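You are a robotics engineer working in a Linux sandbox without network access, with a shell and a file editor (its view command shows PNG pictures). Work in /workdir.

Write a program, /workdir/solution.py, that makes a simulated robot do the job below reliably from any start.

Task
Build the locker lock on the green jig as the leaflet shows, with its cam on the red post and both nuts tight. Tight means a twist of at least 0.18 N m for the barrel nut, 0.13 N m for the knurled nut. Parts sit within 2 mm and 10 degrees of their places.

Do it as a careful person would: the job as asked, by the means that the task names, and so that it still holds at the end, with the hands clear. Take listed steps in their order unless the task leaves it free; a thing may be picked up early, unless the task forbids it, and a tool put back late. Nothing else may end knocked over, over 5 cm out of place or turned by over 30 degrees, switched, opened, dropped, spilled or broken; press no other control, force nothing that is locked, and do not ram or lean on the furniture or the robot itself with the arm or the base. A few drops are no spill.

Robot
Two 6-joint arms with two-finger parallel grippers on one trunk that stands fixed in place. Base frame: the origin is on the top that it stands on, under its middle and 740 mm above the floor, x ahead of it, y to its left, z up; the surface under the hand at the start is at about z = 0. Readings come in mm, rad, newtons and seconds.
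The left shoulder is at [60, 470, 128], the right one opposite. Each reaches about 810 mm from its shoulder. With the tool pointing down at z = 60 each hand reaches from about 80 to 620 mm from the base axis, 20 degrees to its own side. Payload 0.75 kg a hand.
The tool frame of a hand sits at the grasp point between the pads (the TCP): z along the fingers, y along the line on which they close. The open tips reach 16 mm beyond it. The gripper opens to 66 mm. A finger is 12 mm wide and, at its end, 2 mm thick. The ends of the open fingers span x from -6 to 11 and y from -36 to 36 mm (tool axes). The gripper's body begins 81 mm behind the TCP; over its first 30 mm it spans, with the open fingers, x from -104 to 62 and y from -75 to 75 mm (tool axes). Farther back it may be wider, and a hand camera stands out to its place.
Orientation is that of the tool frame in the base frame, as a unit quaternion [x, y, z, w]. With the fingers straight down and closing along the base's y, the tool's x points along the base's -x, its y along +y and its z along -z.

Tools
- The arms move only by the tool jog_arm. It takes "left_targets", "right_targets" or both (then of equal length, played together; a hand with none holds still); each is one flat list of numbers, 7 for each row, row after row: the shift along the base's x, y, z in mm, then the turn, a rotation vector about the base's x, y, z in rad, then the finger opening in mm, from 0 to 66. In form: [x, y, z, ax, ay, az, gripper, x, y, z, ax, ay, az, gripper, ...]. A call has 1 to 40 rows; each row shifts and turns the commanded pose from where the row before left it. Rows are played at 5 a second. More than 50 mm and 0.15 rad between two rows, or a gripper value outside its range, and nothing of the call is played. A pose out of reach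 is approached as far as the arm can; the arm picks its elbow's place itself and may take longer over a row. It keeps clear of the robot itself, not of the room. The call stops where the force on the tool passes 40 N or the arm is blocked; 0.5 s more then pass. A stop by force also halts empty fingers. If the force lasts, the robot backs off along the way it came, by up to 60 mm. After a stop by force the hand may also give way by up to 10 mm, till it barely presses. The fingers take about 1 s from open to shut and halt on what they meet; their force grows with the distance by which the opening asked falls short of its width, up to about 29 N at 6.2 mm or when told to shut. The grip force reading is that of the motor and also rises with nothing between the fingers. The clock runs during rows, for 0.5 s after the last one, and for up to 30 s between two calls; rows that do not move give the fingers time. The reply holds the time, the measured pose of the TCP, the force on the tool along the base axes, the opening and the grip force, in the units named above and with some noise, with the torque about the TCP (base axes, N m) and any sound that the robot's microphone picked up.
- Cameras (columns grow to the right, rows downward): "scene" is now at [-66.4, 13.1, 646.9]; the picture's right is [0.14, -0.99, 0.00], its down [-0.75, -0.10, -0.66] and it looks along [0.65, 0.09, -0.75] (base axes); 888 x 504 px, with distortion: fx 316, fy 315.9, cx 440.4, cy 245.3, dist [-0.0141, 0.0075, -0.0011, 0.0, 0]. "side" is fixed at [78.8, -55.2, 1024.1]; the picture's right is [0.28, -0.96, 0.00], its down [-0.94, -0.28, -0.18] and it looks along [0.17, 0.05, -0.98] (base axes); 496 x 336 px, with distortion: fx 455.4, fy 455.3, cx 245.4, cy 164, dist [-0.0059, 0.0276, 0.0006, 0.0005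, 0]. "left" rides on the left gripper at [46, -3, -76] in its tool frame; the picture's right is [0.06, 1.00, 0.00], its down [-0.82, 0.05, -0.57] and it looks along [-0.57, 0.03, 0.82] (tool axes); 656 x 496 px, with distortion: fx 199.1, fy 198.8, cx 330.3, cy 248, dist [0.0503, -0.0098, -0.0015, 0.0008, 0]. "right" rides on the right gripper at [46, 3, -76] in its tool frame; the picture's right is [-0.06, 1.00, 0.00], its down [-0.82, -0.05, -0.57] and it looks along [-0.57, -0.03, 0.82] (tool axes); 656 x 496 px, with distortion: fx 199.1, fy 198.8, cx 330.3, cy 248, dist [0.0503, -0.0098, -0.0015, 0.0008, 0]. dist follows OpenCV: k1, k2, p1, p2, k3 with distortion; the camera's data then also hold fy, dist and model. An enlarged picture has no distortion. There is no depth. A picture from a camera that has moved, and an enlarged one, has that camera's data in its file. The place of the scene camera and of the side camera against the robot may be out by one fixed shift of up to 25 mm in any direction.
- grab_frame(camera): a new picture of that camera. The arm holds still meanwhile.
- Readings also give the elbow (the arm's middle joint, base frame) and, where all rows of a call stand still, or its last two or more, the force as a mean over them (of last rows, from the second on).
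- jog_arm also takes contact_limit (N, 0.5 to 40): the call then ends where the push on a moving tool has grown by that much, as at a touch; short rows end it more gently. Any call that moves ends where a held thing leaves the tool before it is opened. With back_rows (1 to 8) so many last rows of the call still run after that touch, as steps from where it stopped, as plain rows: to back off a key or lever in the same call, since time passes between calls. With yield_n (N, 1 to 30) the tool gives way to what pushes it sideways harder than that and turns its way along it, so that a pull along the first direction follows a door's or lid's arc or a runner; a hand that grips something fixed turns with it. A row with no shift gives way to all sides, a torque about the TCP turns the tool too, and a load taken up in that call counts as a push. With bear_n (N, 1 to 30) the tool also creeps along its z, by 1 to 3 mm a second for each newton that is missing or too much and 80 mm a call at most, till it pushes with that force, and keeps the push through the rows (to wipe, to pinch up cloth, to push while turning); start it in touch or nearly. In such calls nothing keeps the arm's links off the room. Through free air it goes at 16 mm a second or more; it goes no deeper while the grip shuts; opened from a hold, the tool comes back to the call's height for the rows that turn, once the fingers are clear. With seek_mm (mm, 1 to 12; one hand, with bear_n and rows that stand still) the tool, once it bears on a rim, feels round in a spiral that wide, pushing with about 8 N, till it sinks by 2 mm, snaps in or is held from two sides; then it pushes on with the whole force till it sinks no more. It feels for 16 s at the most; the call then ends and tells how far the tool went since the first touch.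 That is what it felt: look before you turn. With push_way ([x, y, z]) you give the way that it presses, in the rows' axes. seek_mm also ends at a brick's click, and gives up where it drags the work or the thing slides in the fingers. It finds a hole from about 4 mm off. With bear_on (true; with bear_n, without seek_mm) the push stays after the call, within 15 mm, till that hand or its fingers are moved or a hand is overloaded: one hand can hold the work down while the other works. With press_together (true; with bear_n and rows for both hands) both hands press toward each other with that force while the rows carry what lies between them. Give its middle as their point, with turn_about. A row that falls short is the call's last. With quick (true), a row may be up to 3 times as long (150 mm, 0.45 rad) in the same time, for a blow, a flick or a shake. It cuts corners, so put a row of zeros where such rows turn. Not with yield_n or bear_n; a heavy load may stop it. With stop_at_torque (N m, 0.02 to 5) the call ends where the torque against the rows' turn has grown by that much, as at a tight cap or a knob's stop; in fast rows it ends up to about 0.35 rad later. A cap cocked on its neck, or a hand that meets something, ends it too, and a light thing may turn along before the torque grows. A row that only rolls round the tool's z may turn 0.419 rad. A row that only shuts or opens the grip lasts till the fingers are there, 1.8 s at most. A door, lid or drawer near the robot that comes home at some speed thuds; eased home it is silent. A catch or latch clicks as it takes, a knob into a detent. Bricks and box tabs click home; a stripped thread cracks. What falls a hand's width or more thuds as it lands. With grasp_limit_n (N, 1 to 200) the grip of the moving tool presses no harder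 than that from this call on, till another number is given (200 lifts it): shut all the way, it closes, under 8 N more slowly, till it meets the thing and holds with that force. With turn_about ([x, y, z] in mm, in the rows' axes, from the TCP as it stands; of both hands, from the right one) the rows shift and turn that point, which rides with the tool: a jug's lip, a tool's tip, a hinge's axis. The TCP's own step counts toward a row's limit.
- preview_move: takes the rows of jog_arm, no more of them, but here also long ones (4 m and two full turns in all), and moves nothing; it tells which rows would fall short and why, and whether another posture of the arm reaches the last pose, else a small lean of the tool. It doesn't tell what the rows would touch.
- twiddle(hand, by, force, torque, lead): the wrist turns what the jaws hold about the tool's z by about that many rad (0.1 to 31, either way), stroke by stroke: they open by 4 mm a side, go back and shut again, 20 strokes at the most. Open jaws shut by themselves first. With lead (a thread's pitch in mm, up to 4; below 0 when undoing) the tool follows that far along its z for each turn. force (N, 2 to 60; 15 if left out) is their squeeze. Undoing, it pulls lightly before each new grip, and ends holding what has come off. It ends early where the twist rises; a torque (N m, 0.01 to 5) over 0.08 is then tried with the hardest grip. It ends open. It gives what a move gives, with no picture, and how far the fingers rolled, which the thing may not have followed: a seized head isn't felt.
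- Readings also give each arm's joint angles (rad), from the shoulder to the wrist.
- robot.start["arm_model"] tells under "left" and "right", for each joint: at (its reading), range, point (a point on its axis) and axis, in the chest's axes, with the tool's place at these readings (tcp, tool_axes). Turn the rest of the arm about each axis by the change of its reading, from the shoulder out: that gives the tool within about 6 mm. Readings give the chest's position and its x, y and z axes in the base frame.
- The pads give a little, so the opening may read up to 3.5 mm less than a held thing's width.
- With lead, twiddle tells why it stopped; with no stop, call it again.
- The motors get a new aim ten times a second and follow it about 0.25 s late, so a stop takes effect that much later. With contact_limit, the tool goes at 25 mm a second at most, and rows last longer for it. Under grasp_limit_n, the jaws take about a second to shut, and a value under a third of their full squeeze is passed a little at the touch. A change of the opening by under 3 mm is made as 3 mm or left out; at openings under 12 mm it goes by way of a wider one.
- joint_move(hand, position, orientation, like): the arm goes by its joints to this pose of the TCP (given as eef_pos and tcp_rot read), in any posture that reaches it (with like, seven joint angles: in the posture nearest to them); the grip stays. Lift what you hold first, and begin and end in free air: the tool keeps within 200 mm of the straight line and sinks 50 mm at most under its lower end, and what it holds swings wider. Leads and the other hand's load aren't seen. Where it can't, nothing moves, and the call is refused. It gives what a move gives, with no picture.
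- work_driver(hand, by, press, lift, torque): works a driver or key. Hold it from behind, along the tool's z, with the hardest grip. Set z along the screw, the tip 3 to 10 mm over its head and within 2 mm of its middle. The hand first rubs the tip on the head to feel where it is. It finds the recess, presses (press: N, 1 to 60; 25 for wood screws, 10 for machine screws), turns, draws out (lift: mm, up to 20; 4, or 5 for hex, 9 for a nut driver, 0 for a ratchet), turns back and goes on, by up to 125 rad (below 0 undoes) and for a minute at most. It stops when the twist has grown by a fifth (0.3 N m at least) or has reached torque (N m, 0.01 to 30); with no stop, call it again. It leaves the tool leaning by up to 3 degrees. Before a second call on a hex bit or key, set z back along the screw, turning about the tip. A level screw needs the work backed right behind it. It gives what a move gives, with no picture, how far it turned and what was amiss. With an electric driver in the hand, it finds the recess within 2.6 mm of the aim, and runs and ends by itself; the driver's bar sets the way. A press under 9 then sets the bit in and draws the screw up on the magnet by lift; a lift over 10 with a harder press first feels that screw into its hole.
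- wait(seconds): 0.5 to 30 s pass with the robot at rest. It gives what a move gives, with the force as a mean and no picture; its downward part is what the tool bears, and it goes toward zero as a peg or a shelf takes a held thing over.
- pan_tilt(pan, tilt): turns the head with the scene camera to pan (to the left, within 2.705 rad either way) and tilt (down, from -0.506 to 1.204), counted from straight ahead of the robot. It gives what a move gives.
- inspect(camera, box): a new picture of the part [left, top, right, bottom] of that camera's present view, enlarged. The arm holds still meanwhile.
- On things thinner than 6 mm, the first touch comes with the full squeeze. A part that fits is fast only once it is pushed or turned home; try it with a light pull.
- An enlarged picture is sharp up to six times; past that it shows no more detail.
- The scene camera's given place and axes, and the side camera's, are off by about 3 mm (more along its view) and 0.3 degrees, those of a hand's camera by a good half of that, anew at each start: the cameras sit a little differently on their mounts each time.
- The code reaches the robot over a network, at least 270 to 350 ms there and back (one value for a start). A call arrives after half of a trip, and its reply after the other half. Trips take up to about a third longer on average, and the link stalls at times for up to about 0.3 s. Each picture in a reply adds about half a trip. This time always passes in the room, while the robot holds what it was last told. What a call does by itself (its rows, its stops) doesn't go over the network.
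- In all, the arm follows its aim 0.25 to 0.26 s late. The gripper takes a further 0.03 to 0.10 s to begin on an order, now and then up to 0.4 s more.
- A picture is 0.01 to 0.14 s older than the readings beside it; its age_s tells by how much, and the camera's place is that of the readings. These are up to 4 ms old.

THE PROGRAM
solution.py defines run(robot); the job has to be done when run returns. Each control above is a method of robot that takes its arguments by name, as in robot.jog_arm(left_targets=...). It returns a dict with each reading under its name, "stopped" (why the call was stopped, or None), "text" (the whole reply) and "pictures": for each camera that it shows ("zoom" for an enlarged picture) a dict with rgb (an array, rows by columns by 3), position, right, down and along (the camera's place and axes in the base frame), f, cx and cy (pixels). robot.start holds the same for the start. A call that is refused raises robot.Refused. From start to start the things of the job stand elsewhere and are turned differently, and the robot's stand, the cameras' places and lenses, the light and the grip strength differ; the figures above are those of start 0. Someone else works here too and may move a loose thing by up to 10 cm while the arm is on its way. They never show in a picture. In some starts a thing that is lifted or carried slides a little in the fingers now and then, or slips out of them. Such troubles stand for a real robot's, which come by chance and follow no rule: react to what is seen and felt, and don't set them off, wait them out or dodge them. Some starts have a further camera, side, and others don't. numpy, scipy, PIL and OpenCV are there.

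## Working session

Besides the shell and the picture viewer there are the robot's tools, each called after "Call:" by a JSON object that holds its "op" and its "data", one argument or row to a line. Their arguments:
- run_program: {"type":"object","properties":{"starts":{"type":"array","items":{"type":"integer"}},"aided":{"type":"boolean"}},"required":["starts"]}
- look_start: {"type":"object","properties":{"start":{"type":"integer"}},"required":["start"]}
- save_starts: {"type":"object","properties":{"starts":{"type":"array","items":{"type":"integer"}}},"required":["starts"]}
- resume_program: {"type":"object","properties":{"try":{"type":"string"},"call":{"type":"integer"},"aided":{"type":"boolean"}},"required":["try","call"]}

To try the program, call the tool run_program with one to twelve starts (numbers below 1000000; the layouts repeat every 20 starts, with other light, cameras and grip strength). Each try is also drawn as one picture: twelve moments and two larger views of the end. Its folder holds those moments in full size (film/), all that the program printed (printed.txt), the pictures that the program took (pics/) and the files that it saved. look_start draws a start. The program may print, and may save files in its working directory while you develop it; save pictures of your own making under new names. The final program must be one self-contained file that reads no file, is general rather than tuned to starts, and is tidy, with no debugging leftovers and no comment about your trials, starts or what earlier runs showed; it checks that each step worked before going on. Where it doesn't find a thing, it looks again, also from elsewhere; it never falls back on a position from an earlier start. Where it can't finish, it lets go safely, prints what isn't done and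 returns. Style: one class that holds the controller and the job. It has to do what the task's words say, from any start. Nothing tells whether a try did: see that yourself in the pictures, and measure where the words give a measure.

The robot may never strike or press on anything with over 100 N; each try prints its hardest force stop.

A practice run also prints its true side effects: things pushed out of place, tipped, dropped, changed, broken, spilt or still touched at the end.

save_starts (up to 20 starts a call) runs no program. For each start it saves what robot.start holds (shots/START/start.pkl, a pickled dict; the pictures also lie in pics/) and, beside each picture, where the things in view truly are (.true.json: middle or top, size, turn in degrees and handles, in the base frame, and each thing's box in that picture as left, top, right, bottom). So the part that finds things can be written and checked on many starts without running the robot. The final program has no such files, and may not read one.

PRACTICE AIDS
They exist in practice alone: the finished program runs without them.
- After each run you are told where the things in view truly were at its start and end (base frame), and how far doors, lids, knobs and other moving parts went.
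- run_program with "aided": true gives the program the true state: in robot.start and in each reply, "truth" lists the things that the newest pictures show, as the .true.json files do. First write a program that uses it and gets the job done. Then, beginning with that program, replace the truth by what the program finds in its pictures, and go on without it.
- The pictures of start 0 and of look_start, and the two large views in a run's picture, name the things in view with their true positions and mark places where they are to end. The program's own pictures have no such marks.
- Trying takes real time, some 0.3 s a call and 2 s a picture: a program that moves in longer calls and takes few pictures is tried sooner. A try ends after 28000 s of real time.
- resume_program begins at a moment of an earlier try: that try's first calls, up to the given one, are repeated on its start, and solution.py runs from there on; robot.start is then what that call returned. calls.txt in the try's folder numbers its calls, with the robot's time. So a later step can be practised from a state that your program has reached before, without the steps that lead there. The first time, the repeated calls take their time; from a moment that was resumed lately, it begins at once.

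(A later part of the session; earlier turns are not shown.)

```bash
cd /workdir; cat $(tools/last)/debug.txt | tr -s ' ' | grep -v -e steer -e glide
```

```text
[3] look barrel 0.77 [ 153.93 -160.83 0.97] yaw -45.4 lean [-0.2 0.2] [-7.55 5.57 0.97 -0.16 -0.2 1.26]
[5] look barrel 0.69 [ 154.05 -160.87 1.04] yaw -46.0 lean [-0.3 0.2] [ 0.12 -0.04 0.08 -0.07 -0.1 -0.63]
[8] width 18.60 32.90 [ 0.19 0.5 -0.39 -0.58 -0.07 0.26] [-0.1 0.5 0.33 -0.7 -0.06 0.1 ]
[10] grip 0.65 [-0.16 0.21 -0.97 0.43 -0.28 0. ] doubt [0.04 0.04 0.1 0.14 0.15 4.58] width 18.60
[12] grip 0.69 [ 0.07 -0. -0.01 0.09 0.19 -0. ] doubt [0.04 0.03 0.1 0.15 0.12 4.58] width 18.60
[15] grip 0.69 [ 0.03 -0. -0.05 -0.02 0.06 -0. ] doubt [0.05 0.03 0.1 0.15 0.12 4.58] width 18.60
[16] sink [1. 4. 0. 0. 6. 0.] [ 0.16 -0.28 52.52] yaw -0.0 lean [0.4 0.4] -0.30
[17] sink [ 0. 4. 0. 0. -2. 0.] [-0.07 -0.41 48.93] yaw -0.0 lean [0.5 0.8] -1.50
[18] sink [ 0. -9. 22. 0. -30. 0.] [ 0.37 0.27 45.46] yaw -0.0 lean [0.3 0.2] -1.30
[19] sink [1. 4. 0. 0. 0. 0.] [ 0.05 -0.3 44.19] yaw 0.0 lean [0.3 0.3] -0.20
[20] sink [ 0. 4. 0. 0. -3. 0.] [ 0.25 0.08 42.9 ] yaw 0.0 lean [0.3 0.4] -0.60
[21] sink [0. 4. 0. 0. 0. 0.] [ 0.33 -0.41 40.98] yaw 0.0 lean [0.4 0.6] 0.10
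[22] sink [ 1. -6. 17. 0. -23. 0.] [ 0.36 0.89 38.46] yaw -0.0 lean [0.2 0.1] -2.60
[23] sink [0. 4. 0. 0. 3. 0.] [-0.13 -0.76 36.31] yaw -0.1 lean [0.4 0.6] -1.10
[24] sink [ 0. 4. 0. 0. -5. 0.] [ 0.55 0.65 34.2 ] yaw -0.1 lean [0.3 0.5] 2.60
[25] sink [ 1. -8. 21. 0. -24. 0.] [ 0.32 0.75 30.88] yaw -0.2 lean [0.2 0.2] -1.70
[26] grip 0.63 [-0.07 0.03 -0.06 -0.07 -0.36 0. ] doubt [0.05 0.04 0.12 0.17 0.14 4.58] width 18.60
[26] DUMP in1 call 26
[29] released 0.71 [ 0.12 0.63 30.94] yaw 0.0 lean [-0.6 0.1]
[32] SAID the left upper arm leant on something, up to 53 N | hardest press of base, trunk or arm so far: 51 N | stops so far: 1 | stopped in row 7 (left hand): the arm was blocked (upper arm on something outside); the commanded pose is now the measured one
[32] STOP stopped in row 7 (left hand): the arm was blocked (upper arm on something outside); the commanded pose is now the measured one [ 816.63 565.36 -80.43 2.93 -472.47 -116.59]
[32] Traceback (most recent call last):
 File "solution.py", line 914, in run
 try: job(robot)
 ~~~^^^^^^^
 File "solution.py", line 908, in job
 File "<string>", line 15, in grab
 File "solution.py", line 793, in pick
 ~~~~~~~~~~^^^^^^^^^^^^^^^^^^^^^^^^^^^^^^^^^^^^^^^^^^^^^^^^^^^^^^^^^^^^^^^^^^^^^^^^^^^^^^^^^^^^^^^^^^^^^^^^^^^^^^^^^^
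 self.play(arm, aims + aims[-1:] * 2, **options)
 ~~~~~~~~~^^^^^^^^^^^^^^^^^^^^^^^^^^^^^^^^^^^^^^
 File "solution.py", line 637, in play
 raise Trouble(f"the {arm.hand} arm stopped short ({reply['stopped']})")
<run_path>.Trouble: the left arm stopped short (stopped in row 7 (left hand): the arm was blocked (upper arm on something outside); the commanded pose is now the measured one)

[32] calls 32 real 72 in robot 71
```

```bash
cd /workdir && ls -la . src exp tools && wc -l src/*
```

```text
.:
total 88
drwxr-xr-x  9 agent agent  4096 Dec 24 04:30 .
drwxr-xr-x 22 root  root   4096 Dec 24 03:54 ..
drwxr-xr-x  2 agent agent  4096 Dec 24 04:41 exp
drwxr-xr-x  2 agent agent  4096 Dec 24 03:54 pics
drwxr-xr-x 16 agent agent  4096 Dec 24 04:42 runs
drwxr-xr-x 22 agent agent  4096 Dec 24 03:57 shots
-rw-r--r--  1 agent agent 46830 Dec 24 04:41 solution.py
drwxr-xr-x  2 agent agent  4096 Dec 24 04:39 src
drwxr-xr-x  3 agent agent  4096 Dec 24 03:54 start0
drwxr-xr-x  3 agent agent  4096 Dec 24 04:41 tools

exp:
total 28
drwxr-xr-x 2 agent agent 4096 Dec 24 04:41 .
drwxr-xr-x 9 agent agent 4096 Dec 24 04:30 ..
-rw-r--r-- 1 agent agent 1117 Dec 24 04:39 common.py
-rw-r--r-- 1 agent agent 1158 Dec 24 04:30 e1.py
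-rw-r--r-- 1 agent agent  835 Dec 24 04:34 e2.py
-rw-r--r-- 1 agent agent  534 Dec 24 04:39 e3.py
-rw-r--r-- 1 agent agent  564 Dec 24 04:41 e4.py

src:
total 64
drwxr-xr-x 2 agent agent  4096 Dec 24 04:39 .
drwxr-xr-x 9 agent agent  4096 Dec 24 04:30 ..
-rw-r--r-- 1 agent agent 10131 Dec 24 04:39 a_geom.py
-rw-r--r-- 1 agent agent  5594 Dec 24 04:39 b_models.py
-rw-r--r-- 1 agent agent  9090 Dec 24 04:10 c_vision.py
-rw-r--r-- 1 agent agent  1811 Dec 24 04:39 d_arm.py
-rw-r--r-- 1 agent agent 12206 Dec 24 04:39 e_class.py
-rw-r--r-- 1 agent agent  5347 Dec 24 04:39 f_job.py

tools:
total 76
drwxr-xr-x 3 agent agent 4096 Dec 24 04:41 .
drwxr-xr-x 9 agent agent 4096 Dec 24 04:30 ..
drwxr-xr-x 2 agent agent 4096 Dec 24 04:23 __pycache__
-rw-r--r-- 1 agent agent  773 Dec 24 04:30 build.py
-rw-r--r-- 1 agent agent 1144 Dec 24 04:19 cal_jig.py
-rw-r--r-- 1 agent agent 2291 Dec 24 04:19 cal_parts.py
-rw-r--r-- 1 agent agent 1882 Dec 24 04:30 debug.py
-rw-r--r-- 1 agent agent 4036 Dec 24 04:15 dev.py
-rw-r--r-- 1 agent agent 2656 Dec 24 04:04 explore.py
-rwxr-xr-x 1 agent agent   42 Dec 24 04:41 last
-rw-r--r-- 1 agent agent  649 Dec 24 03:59 mont.py
-rw-r--r-- 1 agent agent  876 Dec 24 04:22 spy.py
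-rw-r--r-- 1 agent agent 1501 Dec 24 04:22 t1.py
-rw-r--r-- 1 agent agent 1413 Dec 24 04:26 t2.py
-rw-r--r-- 1 agent agent 1309 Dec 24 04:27 t3.py
-rw-r--r-- 1 agent agent 1245 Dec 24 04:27 t4.py
-rw-r--r-- 1 agent agent  937 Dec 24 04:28 t5.py
-rw-r--r-- 1 agent agent  549 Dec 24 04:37 t6.py
-rw-r--r-- 1 agent agent  637 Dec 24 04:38 t7.py
  244 src/a_geom.py
  107 src/b_models.py
  168 src/c_vision.py
   41 src/d_arm.py
  226 src/e_class.py
   85 src/f_job.py
  871 total
```

```bash
cd /workdir && cat src/a_geom.py src/b_models.py
```

```text
"""Builds the locker lock on its jig.

Every thing is known by a model of stacked prisms and is located by fitting the model's edges to
enlarged pictures. The scene camera finds the parts; the hand cameras guide picking and fitting.
Lengths are in mm, angles in rad, and a pose is a 4 x 4 matrix.
"""
from types import SimpleNamespace as Record

import cv2
import numpy as np
from scipy.optimize import least_squares
from scipy.spatial.transform import Rotation

DEG = np.pi / 180
UP = np.array([0.0, 0.0, 1.0])


# ---------------------------------------------------------------- poses

def pose(place=(0, 0, 0), turn=(0, 0, 0)):
    result = np.eye(4)
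    result[:3, :3] = cv2.Rodrigues(np.array(turn, float))[0]
    result[:3, 3] = place
    return result


def spin(angle):
    return pose(turn=(0, 0, angle))


def rise(height):
    return pose((0, 0, height))


def inv(frame):
    result = np.eye(4)
    result[:3, :3] = frame[:3, :3].T
    result[:3, 3] = -frame[:3, 3] @ frame[:3, :3]
    return result


def apply(frame, points):
    return np.asarray(points, float) @ frame[:3, :3].T + frame[:3, 3]


def moved(frame, step):
    """The frame shifted by step[:3] and turned about its own origin by step[3:]."""
    result = pose(frame[:3, 3] + step[:3], step[3:])
    result[:3, :3] = result[:3, :3] @ frame[:3, :3]
    return result


def gap(start, end):
    """The step that moves one frame onto another."""
    turn = Rotation.from_matrix(end[:3, :3] @ start[:3, :3].T).as_rotvec()
    return np.concatenate([end[:3, 3] - start[:3, 3], turn])


def norm(vectors):
    return np.linalg.norm(vectors, axis=-1)


def unit(vectors):
    return vectors / np.maximum(norm(vectors), 1e-9)[..., None]


def wrap(angle, period=2 * np.pi):
    return (angle + period / 2) % period - period / 2


def yaw_of(frame):
    return np.arctan2(frame[1, 0] - frame[0, 1], frame[0, 0] + frame[1, 1])


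def tilt_of(frame):
    return np.arccos(np.clip(frame[2, 2], -1, 1))


def heading(angle):
    return np.stack([np.cos(angle), np.sin(angle), 0 * np.asarray(angle)], -1)


# ---------------------------------------------------------------- shapes

def outline(radius=np.inf, flats=(), at=(0, 0), corner=0.0):
    """A convex outline: a disc cut by flats (direction, distance), with corners rounded so much."""
    flats = np.array(flats, float).reshape(-1, 2)
    at = np.array([*at, 0.0])
    normals = heading(flats[:, 0])
    return Record(radius=radius, at=at, corner=corner, normals=normals, limits=flats[:, 1] + normals @ at)


def oblong(length, width, at=(0, 0), corner=0.0):
    return outline(flats=[(k * np.pi / 2, (width if k % 2 else length) / 2) for k in range(4)], at=at, corner=corner)


def hexagon(across, at=(0, 0), turn=0.0):
    return outline(flats=[(turn + k * np.pi / 3, across / 2) for k in range(6)], at=at)


def double_d(radius, across):
    return outline(radius, [(np.pi / 2, across / 2), (-np.pi / 2, across / 2)])


def prism(low, high, shape, holes=(), chamfer=0.0, bevel=0.0, trust=1.0):
    """An upright solid. A chamfer cuts its top edge, a bevel rounds all; trust weighs its edges."""
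    return Record(low=low, high=high, shape=shape, holes=holes, chamfer=chamfer, bevel=bevel, trust=trust,
                  normals=np.vstack([shape.normals, UP, -UP]), limits=np.r_[shape.limits, high - chamfer, -low])


def beyond(shape, points):
    """How far the points lie outside an outline, seen from above."""
    result = norm((points - shape.at)[..., :2]) - shape.radius
    if len(shape.limits):
        result = np.maximum(result, (points @ shape.normals.T - shape.limits).max(-1))
    return result


def trace(shape, step):
    """Points along an outline with their outward normals, and its sharp corners."""
    points, normals, corners = [], [], []
    if np.isfinite(shape.radius):
        count = max(16, 4 * int(np.pi * shape.radius / step / 2))
        out = heading((np.arange(count) + 0.5) * 2 * np.pi / count)
        out = out[beyond(shape, shape.at + shape.radius * out) < 1e-6]
        points.append(shape.at + shape.radius * out)
        normals.append(out)
    depths = shape.limits - shape.normals @ shape.at
    for out, depth in zip(shape.normals, depths):
        along = np.cross(UP, out)
        ahead = shape.normals @ along > 1e-6
        ends = (depths - depth * shape.normals @ out)[ahead] / (shape.normals @ along)[ahead]
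        half = min([np.sqrt(shape.radius ** 2 - depth ** 2), *ends])
        count = max(2, int(2 * (half - shape.corner) / step + 0.37))
        places = ((np.arange(count) + 0.5) / count * 2 - 1) * (half - shape.corner)
        points.append(shape.at + depth * out + places[:, None] * along)
        normals.append(np.tile(out, (count, 1)))
        if not shape.corner and not np.isfinite(shape.radius):
            corners.append(shape.at + depth * out + half * along)
    return np.vstack(points), np.vstack(normals), corners


def body(step, *prisms):
    """A model: its prisms, and points along their level edges with the normals of both faces."""
    rows = []

    def ring(points, height, walls, face, solid, rounded=False):
        same = np.ones((len(points), 1))
        centres = points + height * UP - solid.bevel * (walls + face * UP)
        rows.append(np.hstack([centres, walls, same * [face, solid.bevel, rounded or solid.bevel > 0, solid.trust]]))

    for solid in prisms:
        points, walls, solid.corners = trace(solid.shape, step)
        ring(points, solid.low, walls, -1, solid)
        ring(points - solid.chamfer * walls, solid.high, walls, 1, solid)
        if solid.chamfer:
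            ring(points, solid.high - solid.chamfer, walls, 1, solid, rounded=True)
        for hole in solid.holes:
            points, walls, _ = trace(hole, step)
            ring(points, solid.low, -walls, -1, solid)
            ring(points, solid.high, -walls, 1, solid)
    rows = np.vstack(rows)
    keep = rows[:, 9] > 0
    for solid in prisms:
        flush = np.where(rows[:, 6] > 0, solid.high, solid.low) == rows[:, 2]
        inside = beyond(solid.shape, rows[:, :3] + 0.05 * rows[:, 3:6]) < -solid.chamfer
        for hole in solid.holes:
            inside &= beyond(hole, rows[:, :3] + 0.05 * rows[:, 3:6]) > 0
            keep &= ~((np.where(rows[:, 6] > 0, solid.low, solid.high) == rows[:, 2])
                      & (np.abs(beyond(hole, rows[:, :3])) < 0.01))
        keep &= ~(flush & inside)
    rows = rows[keep]
    return Record(prisms=prisms, step=step, points=rows[:, :3], walls=rows[:, 3:6], faces=rows[:, 6],
                  bevels=rows[:, 7], rounded=rows[:, 8] > 0, trust=rows[:, 9],
                  height=max(solid.high for solid in prisms))


def crossing(shape, normals, limits, points, rays, grow):
    """Where the rays enter and leave a convex solid, as shares of their lengths."""
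    enter, leave = np.zeros(len(points)), np.ones(len(points))
    if len(limits):
        speed = rays @ normals.T + 1e-12
        at = (limits + grow - points @ normals.T) / speed
        enter = np.maximum(enter, np.where(speed < 0, at, 0).max(1))
        leave = np.minimum(leave, np.where(speed > 0, at, 1).min(1))
    if np.isfinite(shape.radius):
        start, flat = (points - shape.at)[:, :2], rays[:, :2]
        square = (flat ** 2).sum(1) + 1e-12
        middle = -(start * flat).sum(1) / square
        half = np.sqrt(np.maximum(middle ** 2 - ((start ** 2).sum(1) - (shape.radius + grow) ** 2) / square, 0))
        enter, leave = np.maximum(enter, middle - half), np.minimum(leave, middle + half)
    return enter, leave


def hidden(model, points, eye, grow):
    """Which points the model, grown by so much, hides from the eye."""
    result = np.zeros(len(points), bool)
    rays = eye - points
    for solid in model.prisms:
        enter, leave = crossing(solid.shape, solid.normals, solid.limits, points, rays, grow - 0.5 * solid.bevel)
        hit = leave > enter
        for hole in solid.holes:
            first, last = crossing(hole, hole.normals, hole.limits, points, rays, -grow)
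            hit &= (enter < first) | (leave > last)
        result |= hit
    return result


def edges(model, eye):
    """The model's edges that the eye sees: points, directions and weights."""
    sight = unit(eye - model.points)
    along = np.cross(UP, model.walls)
    faces = model.faces[:, None] * UP
    wall_seen, face_seen = (sight * model.walls).sum(1), (sight * faces).sum(1)
    out = unit(np.cross(along, sight))
    out *= np.sign((out * (model.walls + faces)).sum(1))[:, None]
    keep = np.where(model.rounded, wall_seen * face_seen < 0, (wall_seen > 0) | (face_seen > 0))
    points, directions = [(model.points + model.bevels[:, None] * out)[keep]], [along[keep]]
    weights = [model.trust[keep]]
    for solid in model.prisms:
        shape, feet = solid.shape, np.reshape(solid.corners, (-1, 3))
        count = int((solid.high - solid.chamfer - solid.low) / model.step / 2 + 0.37)
        if not solid.trust or not count:
            continue
        to_eye = (eye - shape.at)[:2]
        if norm(to_eye) > shape.radius:
            sides = np.arctan2(to_eye[1], to_eye[0]) + np.array([-1, 1]) * np.arccos(shape.radius / norm(to_eye))
            feet = shape.at + shape.radius * heading(sides)
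            feet = feet[beyond(shape, feet) < 1e-6]
        elif solid.bevel and len(feet):
            signs = np.sign(feet - shape.at)
            facing = (eye - feet) * signs
            out = unit(np.cross(UP, eye - feet))
            out *= np.sign((out * signs).sum(1))[:, None]
            feet = (feet + solid.bevel * (out - signs))[facing[:, 0] * facing[:, 1] < 0]
        heights = solid.low + (np.arange(count) + 0.5) / count * (solid.high - solid.chamfer - solid.low)
        points.append((feet[:, None] + heights[:, None] * UP).reshape(-1, 3))
        directions.append(np.tile(UP, (len(points[-1]), 1)))
        weights.append(np.full(len(points[-1]), solid.trust))
    points, directions, weights = np.vstack(points), np.vstack(directions), np.concatenate(weights)
    seen = ~hidden(model, points, eye, -0.03)
    return points[seen], directions[seen], weights[seen]


# ---------------------------------------------------------------- things

# The jig's origin lies on the table under its pedestal, with x toward the red post.
JIG = body(
    2.0,
    prism(0, 8, oblong(104, 136, (10, 0)), bevel=1.8),
    prism(8, 50.3, oblong(9.76, 13.71, (50, 0))),
    prism(8, 27.9, outline(12.77)),
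    prism(27.9, 37, oblong(7.76, 2.4)),
    *[prism(8, 11.9, hexagon(8.8, (x, y), np.pi / 2), chamfer=0.4) for x in (-31, 51) for y in (-56, 56)],
    *[prism(8, 33.6, oblong(27.6, 13.8, (0, y))) for y in (-46, 46)],
    *[prism(33.6, 40.9, outline(2.96, at=(0, y)), bevel=0.01) for y in (-46, 46)],
    *[prism(42.89, 42.9, outline(1.78, at=(0, y))) for y in (-46, 46)])

# A part's origin is the middle of its underside, with its axes as it sits on the jig.
PLUG = body(
    0.5,
    prism(0, 3, outline(10.5)),
    prism(3, 18.9, outline(8), bevel=0.01),
    prism(3, 20.89, outline(7.23), trust=0),
    prism(20.89, 20.9, outline(7.23)),
    prism(20.9, 25.7, oblong(8.13, 8.13)),
    prism(25.7, 35.2, outline(2.94), chamfer=0.95))
BARREL = body(
    0.6,
    prism(0, 2.7, outline(14.5), [outline(8.19)]),
    prism(2.7, 14.45, double_d(10.96, 19.6), [outline(8.19)]),
    prism(14.45, 16.9, outline(10), [outline(8.19)]))
PLATE = body(1.2, prism(0, 2.5, oblong(44, 110, corner=5),
                        [double_d(11.22, 20.18), outline(3.26, at=(0, 46)), outline(3.26, at=(0, -46))]))
WASHER = body(0.7, prism(0, 2, outline(16), [outline(11.4)]))
NUT = body(0.7, prism(0, 7, hexagon(27), [outline(11.16)]))
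DRIVE = body(0.6, prism(0, 2.1, outline(10.5), [oblong(8.52, 8.52)]))
CAM = body(0.8, prism(0, 3.2, outline(10.5), [oblong(8.52, 8.52)]), prism(0, 3.2, oblong(50.8, 19.07, (30.4, 0), 4)))
KNURL = body(0.6, prism(0, 8.9, outline(10.9), [outline(3.1)]))


def part(name, model, **facts):
    return Record(name=name, model=model, **facts)


# In the leaflet's order. period: the turn after which it looks the same (0 if round); seat: the
# height of its underside in the lock; steps: the heights at which it can catch on the way there;
# width, pinch, reach: how wide it is gripped, at which of its points, and with which of the tool's;
# jaws: the turn of the jaws against it; tint: see tints().
PARTS = (
    part("plug", PLUG, period=90 * DEG, seat=27.9, steps=(39,), width=16, pinch=(0, 0, 12), reach=(3.3, 0, 11),
         jaws=None, tint=(-0.4, 0.47)),
    part("barrel", BARREL, period=180 * DEG, seat=30.9, steps=(49,), width=19.6, pinch=(0, 0, 10),
         reach=(3.3, 0, 11), jaws=0, tint=None),
    part("door plate", PLATE, period=180 * DEG, seat=33.6, steps=(47.8, 43), width=44, pinch=(0, 0, 1.2),
         reach=(3.3, 0, 12.5), jaws=90 * DEG, tint=(-0.44, 0.49)),
    part("large washer", WASHER, period=0, seat=36.1, steps=(47.8,), width=32, pinch=(0, 0, 1), reach=(3.3, 0, 13),
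         jaws=None, tint=(-0.04, 0.15)),
    part("barrel nut", NUT, period=60 * DEG, seat=38.1, steps=(47.8,), width=27, pinch=(0, 0, 4), reach=(0, 0, 13.5),
         jaws=30 * DEG, tint=(0.14, -0.5)),
    part("drive washer", DRIVE, period=90 * DEG, seat=48.7, steps=(53.6,), width=21, pinch=(0, 0, 1),
         reach=(3.3, 0, 13), jaws=None, tint=(0.48, -0.29)),
    part("cam", CAM, period=360 * DEG, seat=50.7, steps=(53.6,), width=19.1, pinch=(14, 0, 1.6),
         reach=(3.3, 0, 12.5), jaws=0, tint=(-0.08, 0.17)),
    part("knurled nut", KNURL, period=0, seat=53.8, steps=(63.1,), width=21.8, pinch=(0, 0, 5), reach=(0, 0, 12.5),
         jaws=None, tint=(0.14, -0.6)))


def convex(*planes):
    """A model of one convex solid. Each plane is given by its outward normal and one of its points."""
    planes = np.array(planes, float)
    normals = unit(planes[:, 0])
    solid = Record(shape=outline(), holes=(), bevel=0, normals=normals, limits=(normals * planes[:, 1]).sum(1))
    return Record(prisms=[solid], halo=0.7)


def lattice(*spans):
    return np.stack(np.meshgrid(*(np.linspace(low, high, int((high - low) / 15) + 2) for low, high in spans)),
                    -1).reshape(-1, 3)


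# The gripper, in the tool frame.
DOWN = pose(turn=(0, np.pi, 0))
FINGERS = {side: convex(((0, -side, -0.06), (0, 0, 16)), ((0, side, 0.39), (0, 1.5 * side, 16)),
                        ((1, 0, 0.28), (8.2, 0, 16)), ((-1, 0, 0.39), (-1.7, 0, 16)), ((0, 0, 1), (0, 0, 16)))
           for side in (-1, 1)}
FINGER_POINTS = np.array([(x, y, 16 - back) for back in (0, 3, 6, 10, 15, 21, 28, 36, 45, 55, 66)
                          for x in np.linspace(-1.7 - 0.39 * back, 8.2 + 0.3 * back, 5)
                          for y in (0.06 * back, 1.5 + 0.39 * back)])
HAND_POINTS = np.vstack([lattice((-20, 20), (-75, 75), (-100, -76)), lattice((42, 62), (-7, 7), (-88, -74)),
                         lattice((-100, -60), (-22, 22), (-104, -90)), lattice((-113, -99), (-22, 22), (-135, -116)),
                         lattice((-38, 32), (-30, 30), (-140, -126)), lattice((-35, 35), (-35, 35), (-225, -211))])


def hand_points(opening):
    one = FINGER_POINTS + (0, opening / 2, 0)
    return np.vstack([one, one * (1, -1, 1)])


def distance(things, points):
    """How far each point lies outside the nearest of the things, which are (model, pose)."""
    result = np.full(points.shape[:-1], np.inf)
    for model, frame in things:
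        local = apply(inv(frame), points)
        for solid in model.prisms:
            outside = np.maximum((local @ solid.normals.T - solid.limits).max(-1),
                                 norm((local - solid.shape.at)[..., :2]) - solid.shape.radius)
            result = np.minimum(result, outside)
    return result
```

```bash
cd /workdir && cat src/c_vision.py src/d_arm.py
```

```text
# ---------------------------------------------------------------- pictures

def make_view(picture):
    """An enlarged picture with its camera, smoothed a little, and the grain of its gradients."""
    frame = np.eye(4)
    axes = np.array([picture["right"], picture["down"], picture["along"]]).T
    frame[:3, :3] = Rotation.from_matrix(axes).as_matrix()
    frame[:3, 3] = picture["position"]
    image = cv2.GaussianBlur(np.asarray(picture["rgb"], np.float32), (0, 0), 0.7)
    grain = float(np.quantile(norm(image[::3, 2::3] - image[::3, :-2:3]), 0.4))
    return Record(image=image, frame=frame, f=picture["f"], centre=np.array([picture["cx"], picture["cy"]]),
                  size=np.array(image.shape[1::-1]), grain=max(grain, 0.8), maps={})


def project(view, points):
    local = apply(inv(view.frame), points)
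    return view.centre + view.f * local[..., :2] / np.maximum(local[..., 2:], 1.0)


def ray(view, pixels):
    flat = (np.asarray(pixels, float) - view.centre) / view.f
    return np.concatenate([flat, np.ones_like(flat[..., :1])], -1) @ view.frame[:3, :3].T


def on_level(view, pixels, height):
    """Where the pixels' rays meet a level plane."""
    rays, eye = ray(view, pixels), view.frame[:3, 3]
    return eye + rays * (height - eye[2]) / rays[..., 2:]


def colours(view, pixels):
    grid = np.asarray(pixels, np.float32)
    flat = cv2.remap(view.image, grid.reshape(len(grid), -1, 2), None, cv2.INTER_LINEAR,
                     borderMode=cv2.BORDER_REPLICATE)
    return flat.reshape(*grid.shape[:-1], 3)


def sketch(view, model, frame, screens=(), margin=3):
    """The model's edges as the view shows them. Screens are (model, pose) that may stand in front."""
    eye = view.frame[:3, 3]
    local, directions, weights = edges(model, apply(inv(frame), eye))
    points = apply(frame, local)
    pixels = project(view, points)
    keep = ((pixels > margin) & (pixels < view.size - 1 - margin)).all(1)
    for screen, place in screens:
        back = inv(place)
        keep &= ~hidden(screen, apply(back, points), apply(back, eye), getattr(screen, "halo", -0.3))
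    along = project(view, points + 0.01 * directions @ frame[:3, :3].T) - pixels
    across = unit(along)[:, ::-1] * [1, -1]
    return Record(local=local[keep], points=points[keep], pixels=pixels[keep], across=across[keep],
                  weights=weights[keep], share=weights[keep].sum() / max(weights.sum(), 1e-9))


def edge_candidates(view, drawn, reach, most=4):
    """Offsets and strengths (0 to 1) of the sharp picture edges that run beside each drawn point."""
    offsets = np.arange(-reach - 5, reach + 6)
    along = drawn.across[:, ::-1] * [1, -1]
    grid = (drawn.pixels[:, None, None] + offsets[:, None, None] * drawn.across[:, None, None]
            + np.array([-2.4, -1.2, 0, 1.2, 2.4])[:, None] * along[:, None, None])
    patch = colours(view, grid)
    profile = patch.mean(2)
    slope = norm(profile[:, 2:] - profile[:, :-2])
    askew = norm(patch[:, 5:-5, 4] - patch[:, 5:-5, 0]) / 2.4
    middle, before, after = slope[:, 4:-4], slope[:, 3:-5], slope[:, 5:-3]
    sharp = np.maximum(middle - np.maximum(np.minimum(slope[:, :-8], slope[:, 8:]), 1.5 * askew), 0)
    sharp = np.where((middle > before) & (middle >= after), sharp, 0) / view.grain
    places = offsets[5:-5] + 0.5 * (after - before) / np.maximum(2 * middle - before - after, 1e-6)
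    best = np.argsort(-sharp, axis=1)[:, :most]
    sharp = np.take_along_axis(sharp, best, 1)
    places = np.clip(np.take_along_axis(places, best, 1), -reach - 1, reach + 1)
    return places, 0.7 * sharp ** 2 / (sharp ** 2 + 2.0) + 0.3 * sharp / (sharp + 8.0)


def pixel_rates(view, drawn, origin):
    """How fast each drawn point crosses its edge as the model moves and turns about the origin."""
    local = apply(inv(view.frame), drawn.points)
    depth = local[:, 2:]
    inward = -(drawn.across * local[:, :2]).sum(1, keepdims=True) / depth
    shift = (view.f / depth * np.hstack([drawn.across, inward])) @ view.frame[:3, :3].T
    return np.hstack([shift, np.cross(drawn.points - origin, shift)])


def fit(view, model, frame, spread, screens=(), reaches=(8, 3, 2), anchor=None):
    """Moves the model onto the picture's edges.

    spread tells how far the pose is thought to lie from the anchor, along and about each axis.
    The result holds the pose, the share of the edges that were found (score) and the pose's doubt.
    """
    anchor = frame if anchor is None else anchor
    prior = np.diag(1 / np.square(spread))
    result = Record(pose=frame, score=0.0, share=0.0, doubt=np.array(spread, float))
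    for reach in reaches:
        drawn = sketch(view, model, frame, screens)
        if len(drawn.points) < 12:
            return Record(pose=frame, score=0.0, share=0.0, doubt=np.array(spread, float))
        places, strengths = edge_candidates(view, drawn, reach)
        rates = pixel_rates(view, drawn, frame[:3, 3])
        pull, step = prior @ gap(frame, anchor), np.zeros(6)
        for width in np.geomspace(0.5 * reach, max(0.6, 0.12 * reach), 8):
            likely = strengths * np.exp(-0.5 * ((places - (rates @ step)[:, None]) / width) ** 2)
            shares = likely / (0.15 + likely.sum(1, keepdims=True)) * strengths * drawn.weights[:, None]
            shares /= (1.0 + width) ** 2
            firmness = rates.T * shares.sum(1) @ rates + prior
            step = np.linalg.solve(firmness, rates.T @ (shares * places).sum(1) + pull)
        frame = moved(frame, step)
        found = (strengths * np.exp(-0.5 * (places - (rates @ step)[:, None]) ** 2)).max(1)
        result = Record(pose=frame, score=float(np.average(found, weights=drawn.weights)), share=drawn.share,
                        doubt=np.sqrt(np.diag(np.linalg.inv(firmness))))
    return result


def edge_maps(view, shrink):
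    """For eight directions, how near a sharp edge is to each pixel of the shrunken picture."""
    if shrink not in view.maps:
        small = cv2.resize(view.image, None, fx=1 / shrink, fy=1 / shrink, interpolation=cv2.INTER_AREA)
        small = small - cv2.GaussianBlur(small, (0, 0), 2.0) * 0.8
        dx, dy = cv2.Sobel(small, -1, 1, 0, scale=0.25), cv2.Sobel(small, -1, 0, 1, scale=0.25)
        xx, yy, xy = (dx * dx).sum(2), (dy * dy).sum(2), (dx * dy).sum(2)
        power, angle = np.hypot(xx - yy, 2 * xy), 0.5 * np.arctan2(2 * xy, xx - yy)
        columns, rows = np.meshgrid(*(np.arange(n, dtype=np.float32) for n in power.shape[::-1]))
        crest = np.ones(power.shape, bool)
        for side in (-1.2, 1.2):
            beside = cv2.remap(power, columns + side * np.cos(angle), rows + side * np.sin(angle), cv2.INTER_LINEAR)
            crest &= power >= beside
        sharp = np.sqrt(power) / view.grain
        strength = crest * (0.7 * sharp ** 2 / (sharp ** 2 + 6.0) + 0.3 * sharp / (sharp + 12.0))
        maps = [strength * np.maximum(np.cos(2 * (angle - k * np.pi / 8)), 0) ** 2 for k in range(8)]
        view.maps[shrink] = [cv2.GaussianBlur(cv2.dilate(m, np.ones((3, 3))), (0, 0), 0.8) for m in maps]
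    return view.maps[shrink]


def slide(view, model, frame, radius, screens=(), shrink=2, most=2):
    """The best (score, pose) that come of sliding the model across the view by up to radius mm."""
    drawn = sketch(view, model, frame, screens, margin=-40)
    if len(drawn.points) < 12:
        return []
    maps = edge_maps(view, shrink)
    middle = drawn.points.mean(0)
    depth = apply(inv(view.frame), middle)[2]
    span = int(radius * view.f / depth / shrink) + 1
    every = max(1, len(drawn.points) // 110)
    cells = np.round((drawn.pixels[::every] + 0.5) / shrink - 0.5).astype(int) - span
    kinds = np.round(np.arctan2(drawn.across[::every, 1], drawn.across[::every, 0]) * 8 / np.pi).astype(int) % 8
    weights = (drawn.weights[::every] / drawn.weights[::every].sum()).tolist()
    side = 2 * span + 1
    total = np.zeros((side, side), np.float32)
    for (left, top), kind, weight in zip(cells.tolist(), kinds, weights):
        piece = maps[kind][max(top, 0):max(top + side, 0), max(left, 0):max(left + side, 0)]
        row, column = max(-top, 0), max(-left, 0)
        if piece.size:
            total[row:row + piece.shape[0], column:column + piece.shape[1]] += weight * piece
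    results = []
    for _ in range(most):
        _, score, _, cell = cv2.minMaxLoc(total)
        cv2.circle(total, cell, 4, 0, -1)
        shift = view.frame[:3, :2] @ (np.array(cell) - span) * shrink * depth / view.f
        results.append((score, pose(shift) @ frame))
    return results


def search(view, model, guesses, radius, spread, screens=(), shrink=2, tries=4):
    """The best fit that starts from any of the guessed poses, each slid by up to radius mm."""
    starts = [start for guess in guesses for start in slide(view, model, guess, radius, screens, shrink)]
    starts.sort(key=lambda start: -start[0])
    fits = [fit(view, model, frame, spread, screens, (4 * shrink, 4, 2)) for _, frame in starts[:tries]]
    return max(fits, key=lambda found: found.score, default=Record(pose=guesses[0], score=0.0, share=0.0))


# ---------------------------------------------------------------- arms

JOINTS = [0, 1, 3, 4, 5, 6]
WAIST, SHOULDER, ELBOW, FOREARM, WRIST, ROLL = range(6)
# How far the command must run ahead of each joint before its friction lets it move.
FRICTION = np.array([2, 17.5, 5, 4.5, 4.5, 3.5]) / 1000


def make_chain(start, hand):
    """The arm's joints as the robot describes them."""
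    model, chest = start["arm_model"][hand], np.array(start["chest position"])
    turn = Rotation.from_matrix(np.transpose(model["tool_axes"])).as_rotvec()
    return Record(zero=np.array(model["at"])[JOINTS], limits=np.array(model["range"])[JOINTS],
                  points=np.array(model["point"])[JOINTS] + chest, axes=unit(np.array(model["axis"])[JOINTS]),
                  tool=pose(model["tcp"] + chest, turn))


def forward(chain, joints, tip=np.eye(4)):
    """The pose of a frame that rides with the tool, and how fast each joint moves it."""
    frame, points, axes = np.eye(4), [], []
    for point, axis, angle in zip(chain.points, chain.axes, joints - chain.zero):
        points.append(apply(frame, point))
        axes.append(frame[:3, :3] @ axis)
        turn = pose(turn=axis * angle)
        turn[:3, 3] = point - turn[:3, :3] @ point
        frame = frame @ turn
    frame = frame @ chain.tool @ tip
    return frame, np.hstack([np.cross(axes, frame[:3, 3] - points), axes]).T


def inverse(chain, target, joints):
    """The joint angles near the given ones that put the tool at the target, or as near as they can."""
    for _ in range(25):
        frame, rates = forward(chain, joints)
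        step = np.linalg.lstsq(rates, gap(frame, target), rcond=1e-5)[0]
        joints = joints + step / max(1, np.abs(step).max() / 0.4)
        if np.abs(step).max() < 1e-4:
            break
    return joints
```

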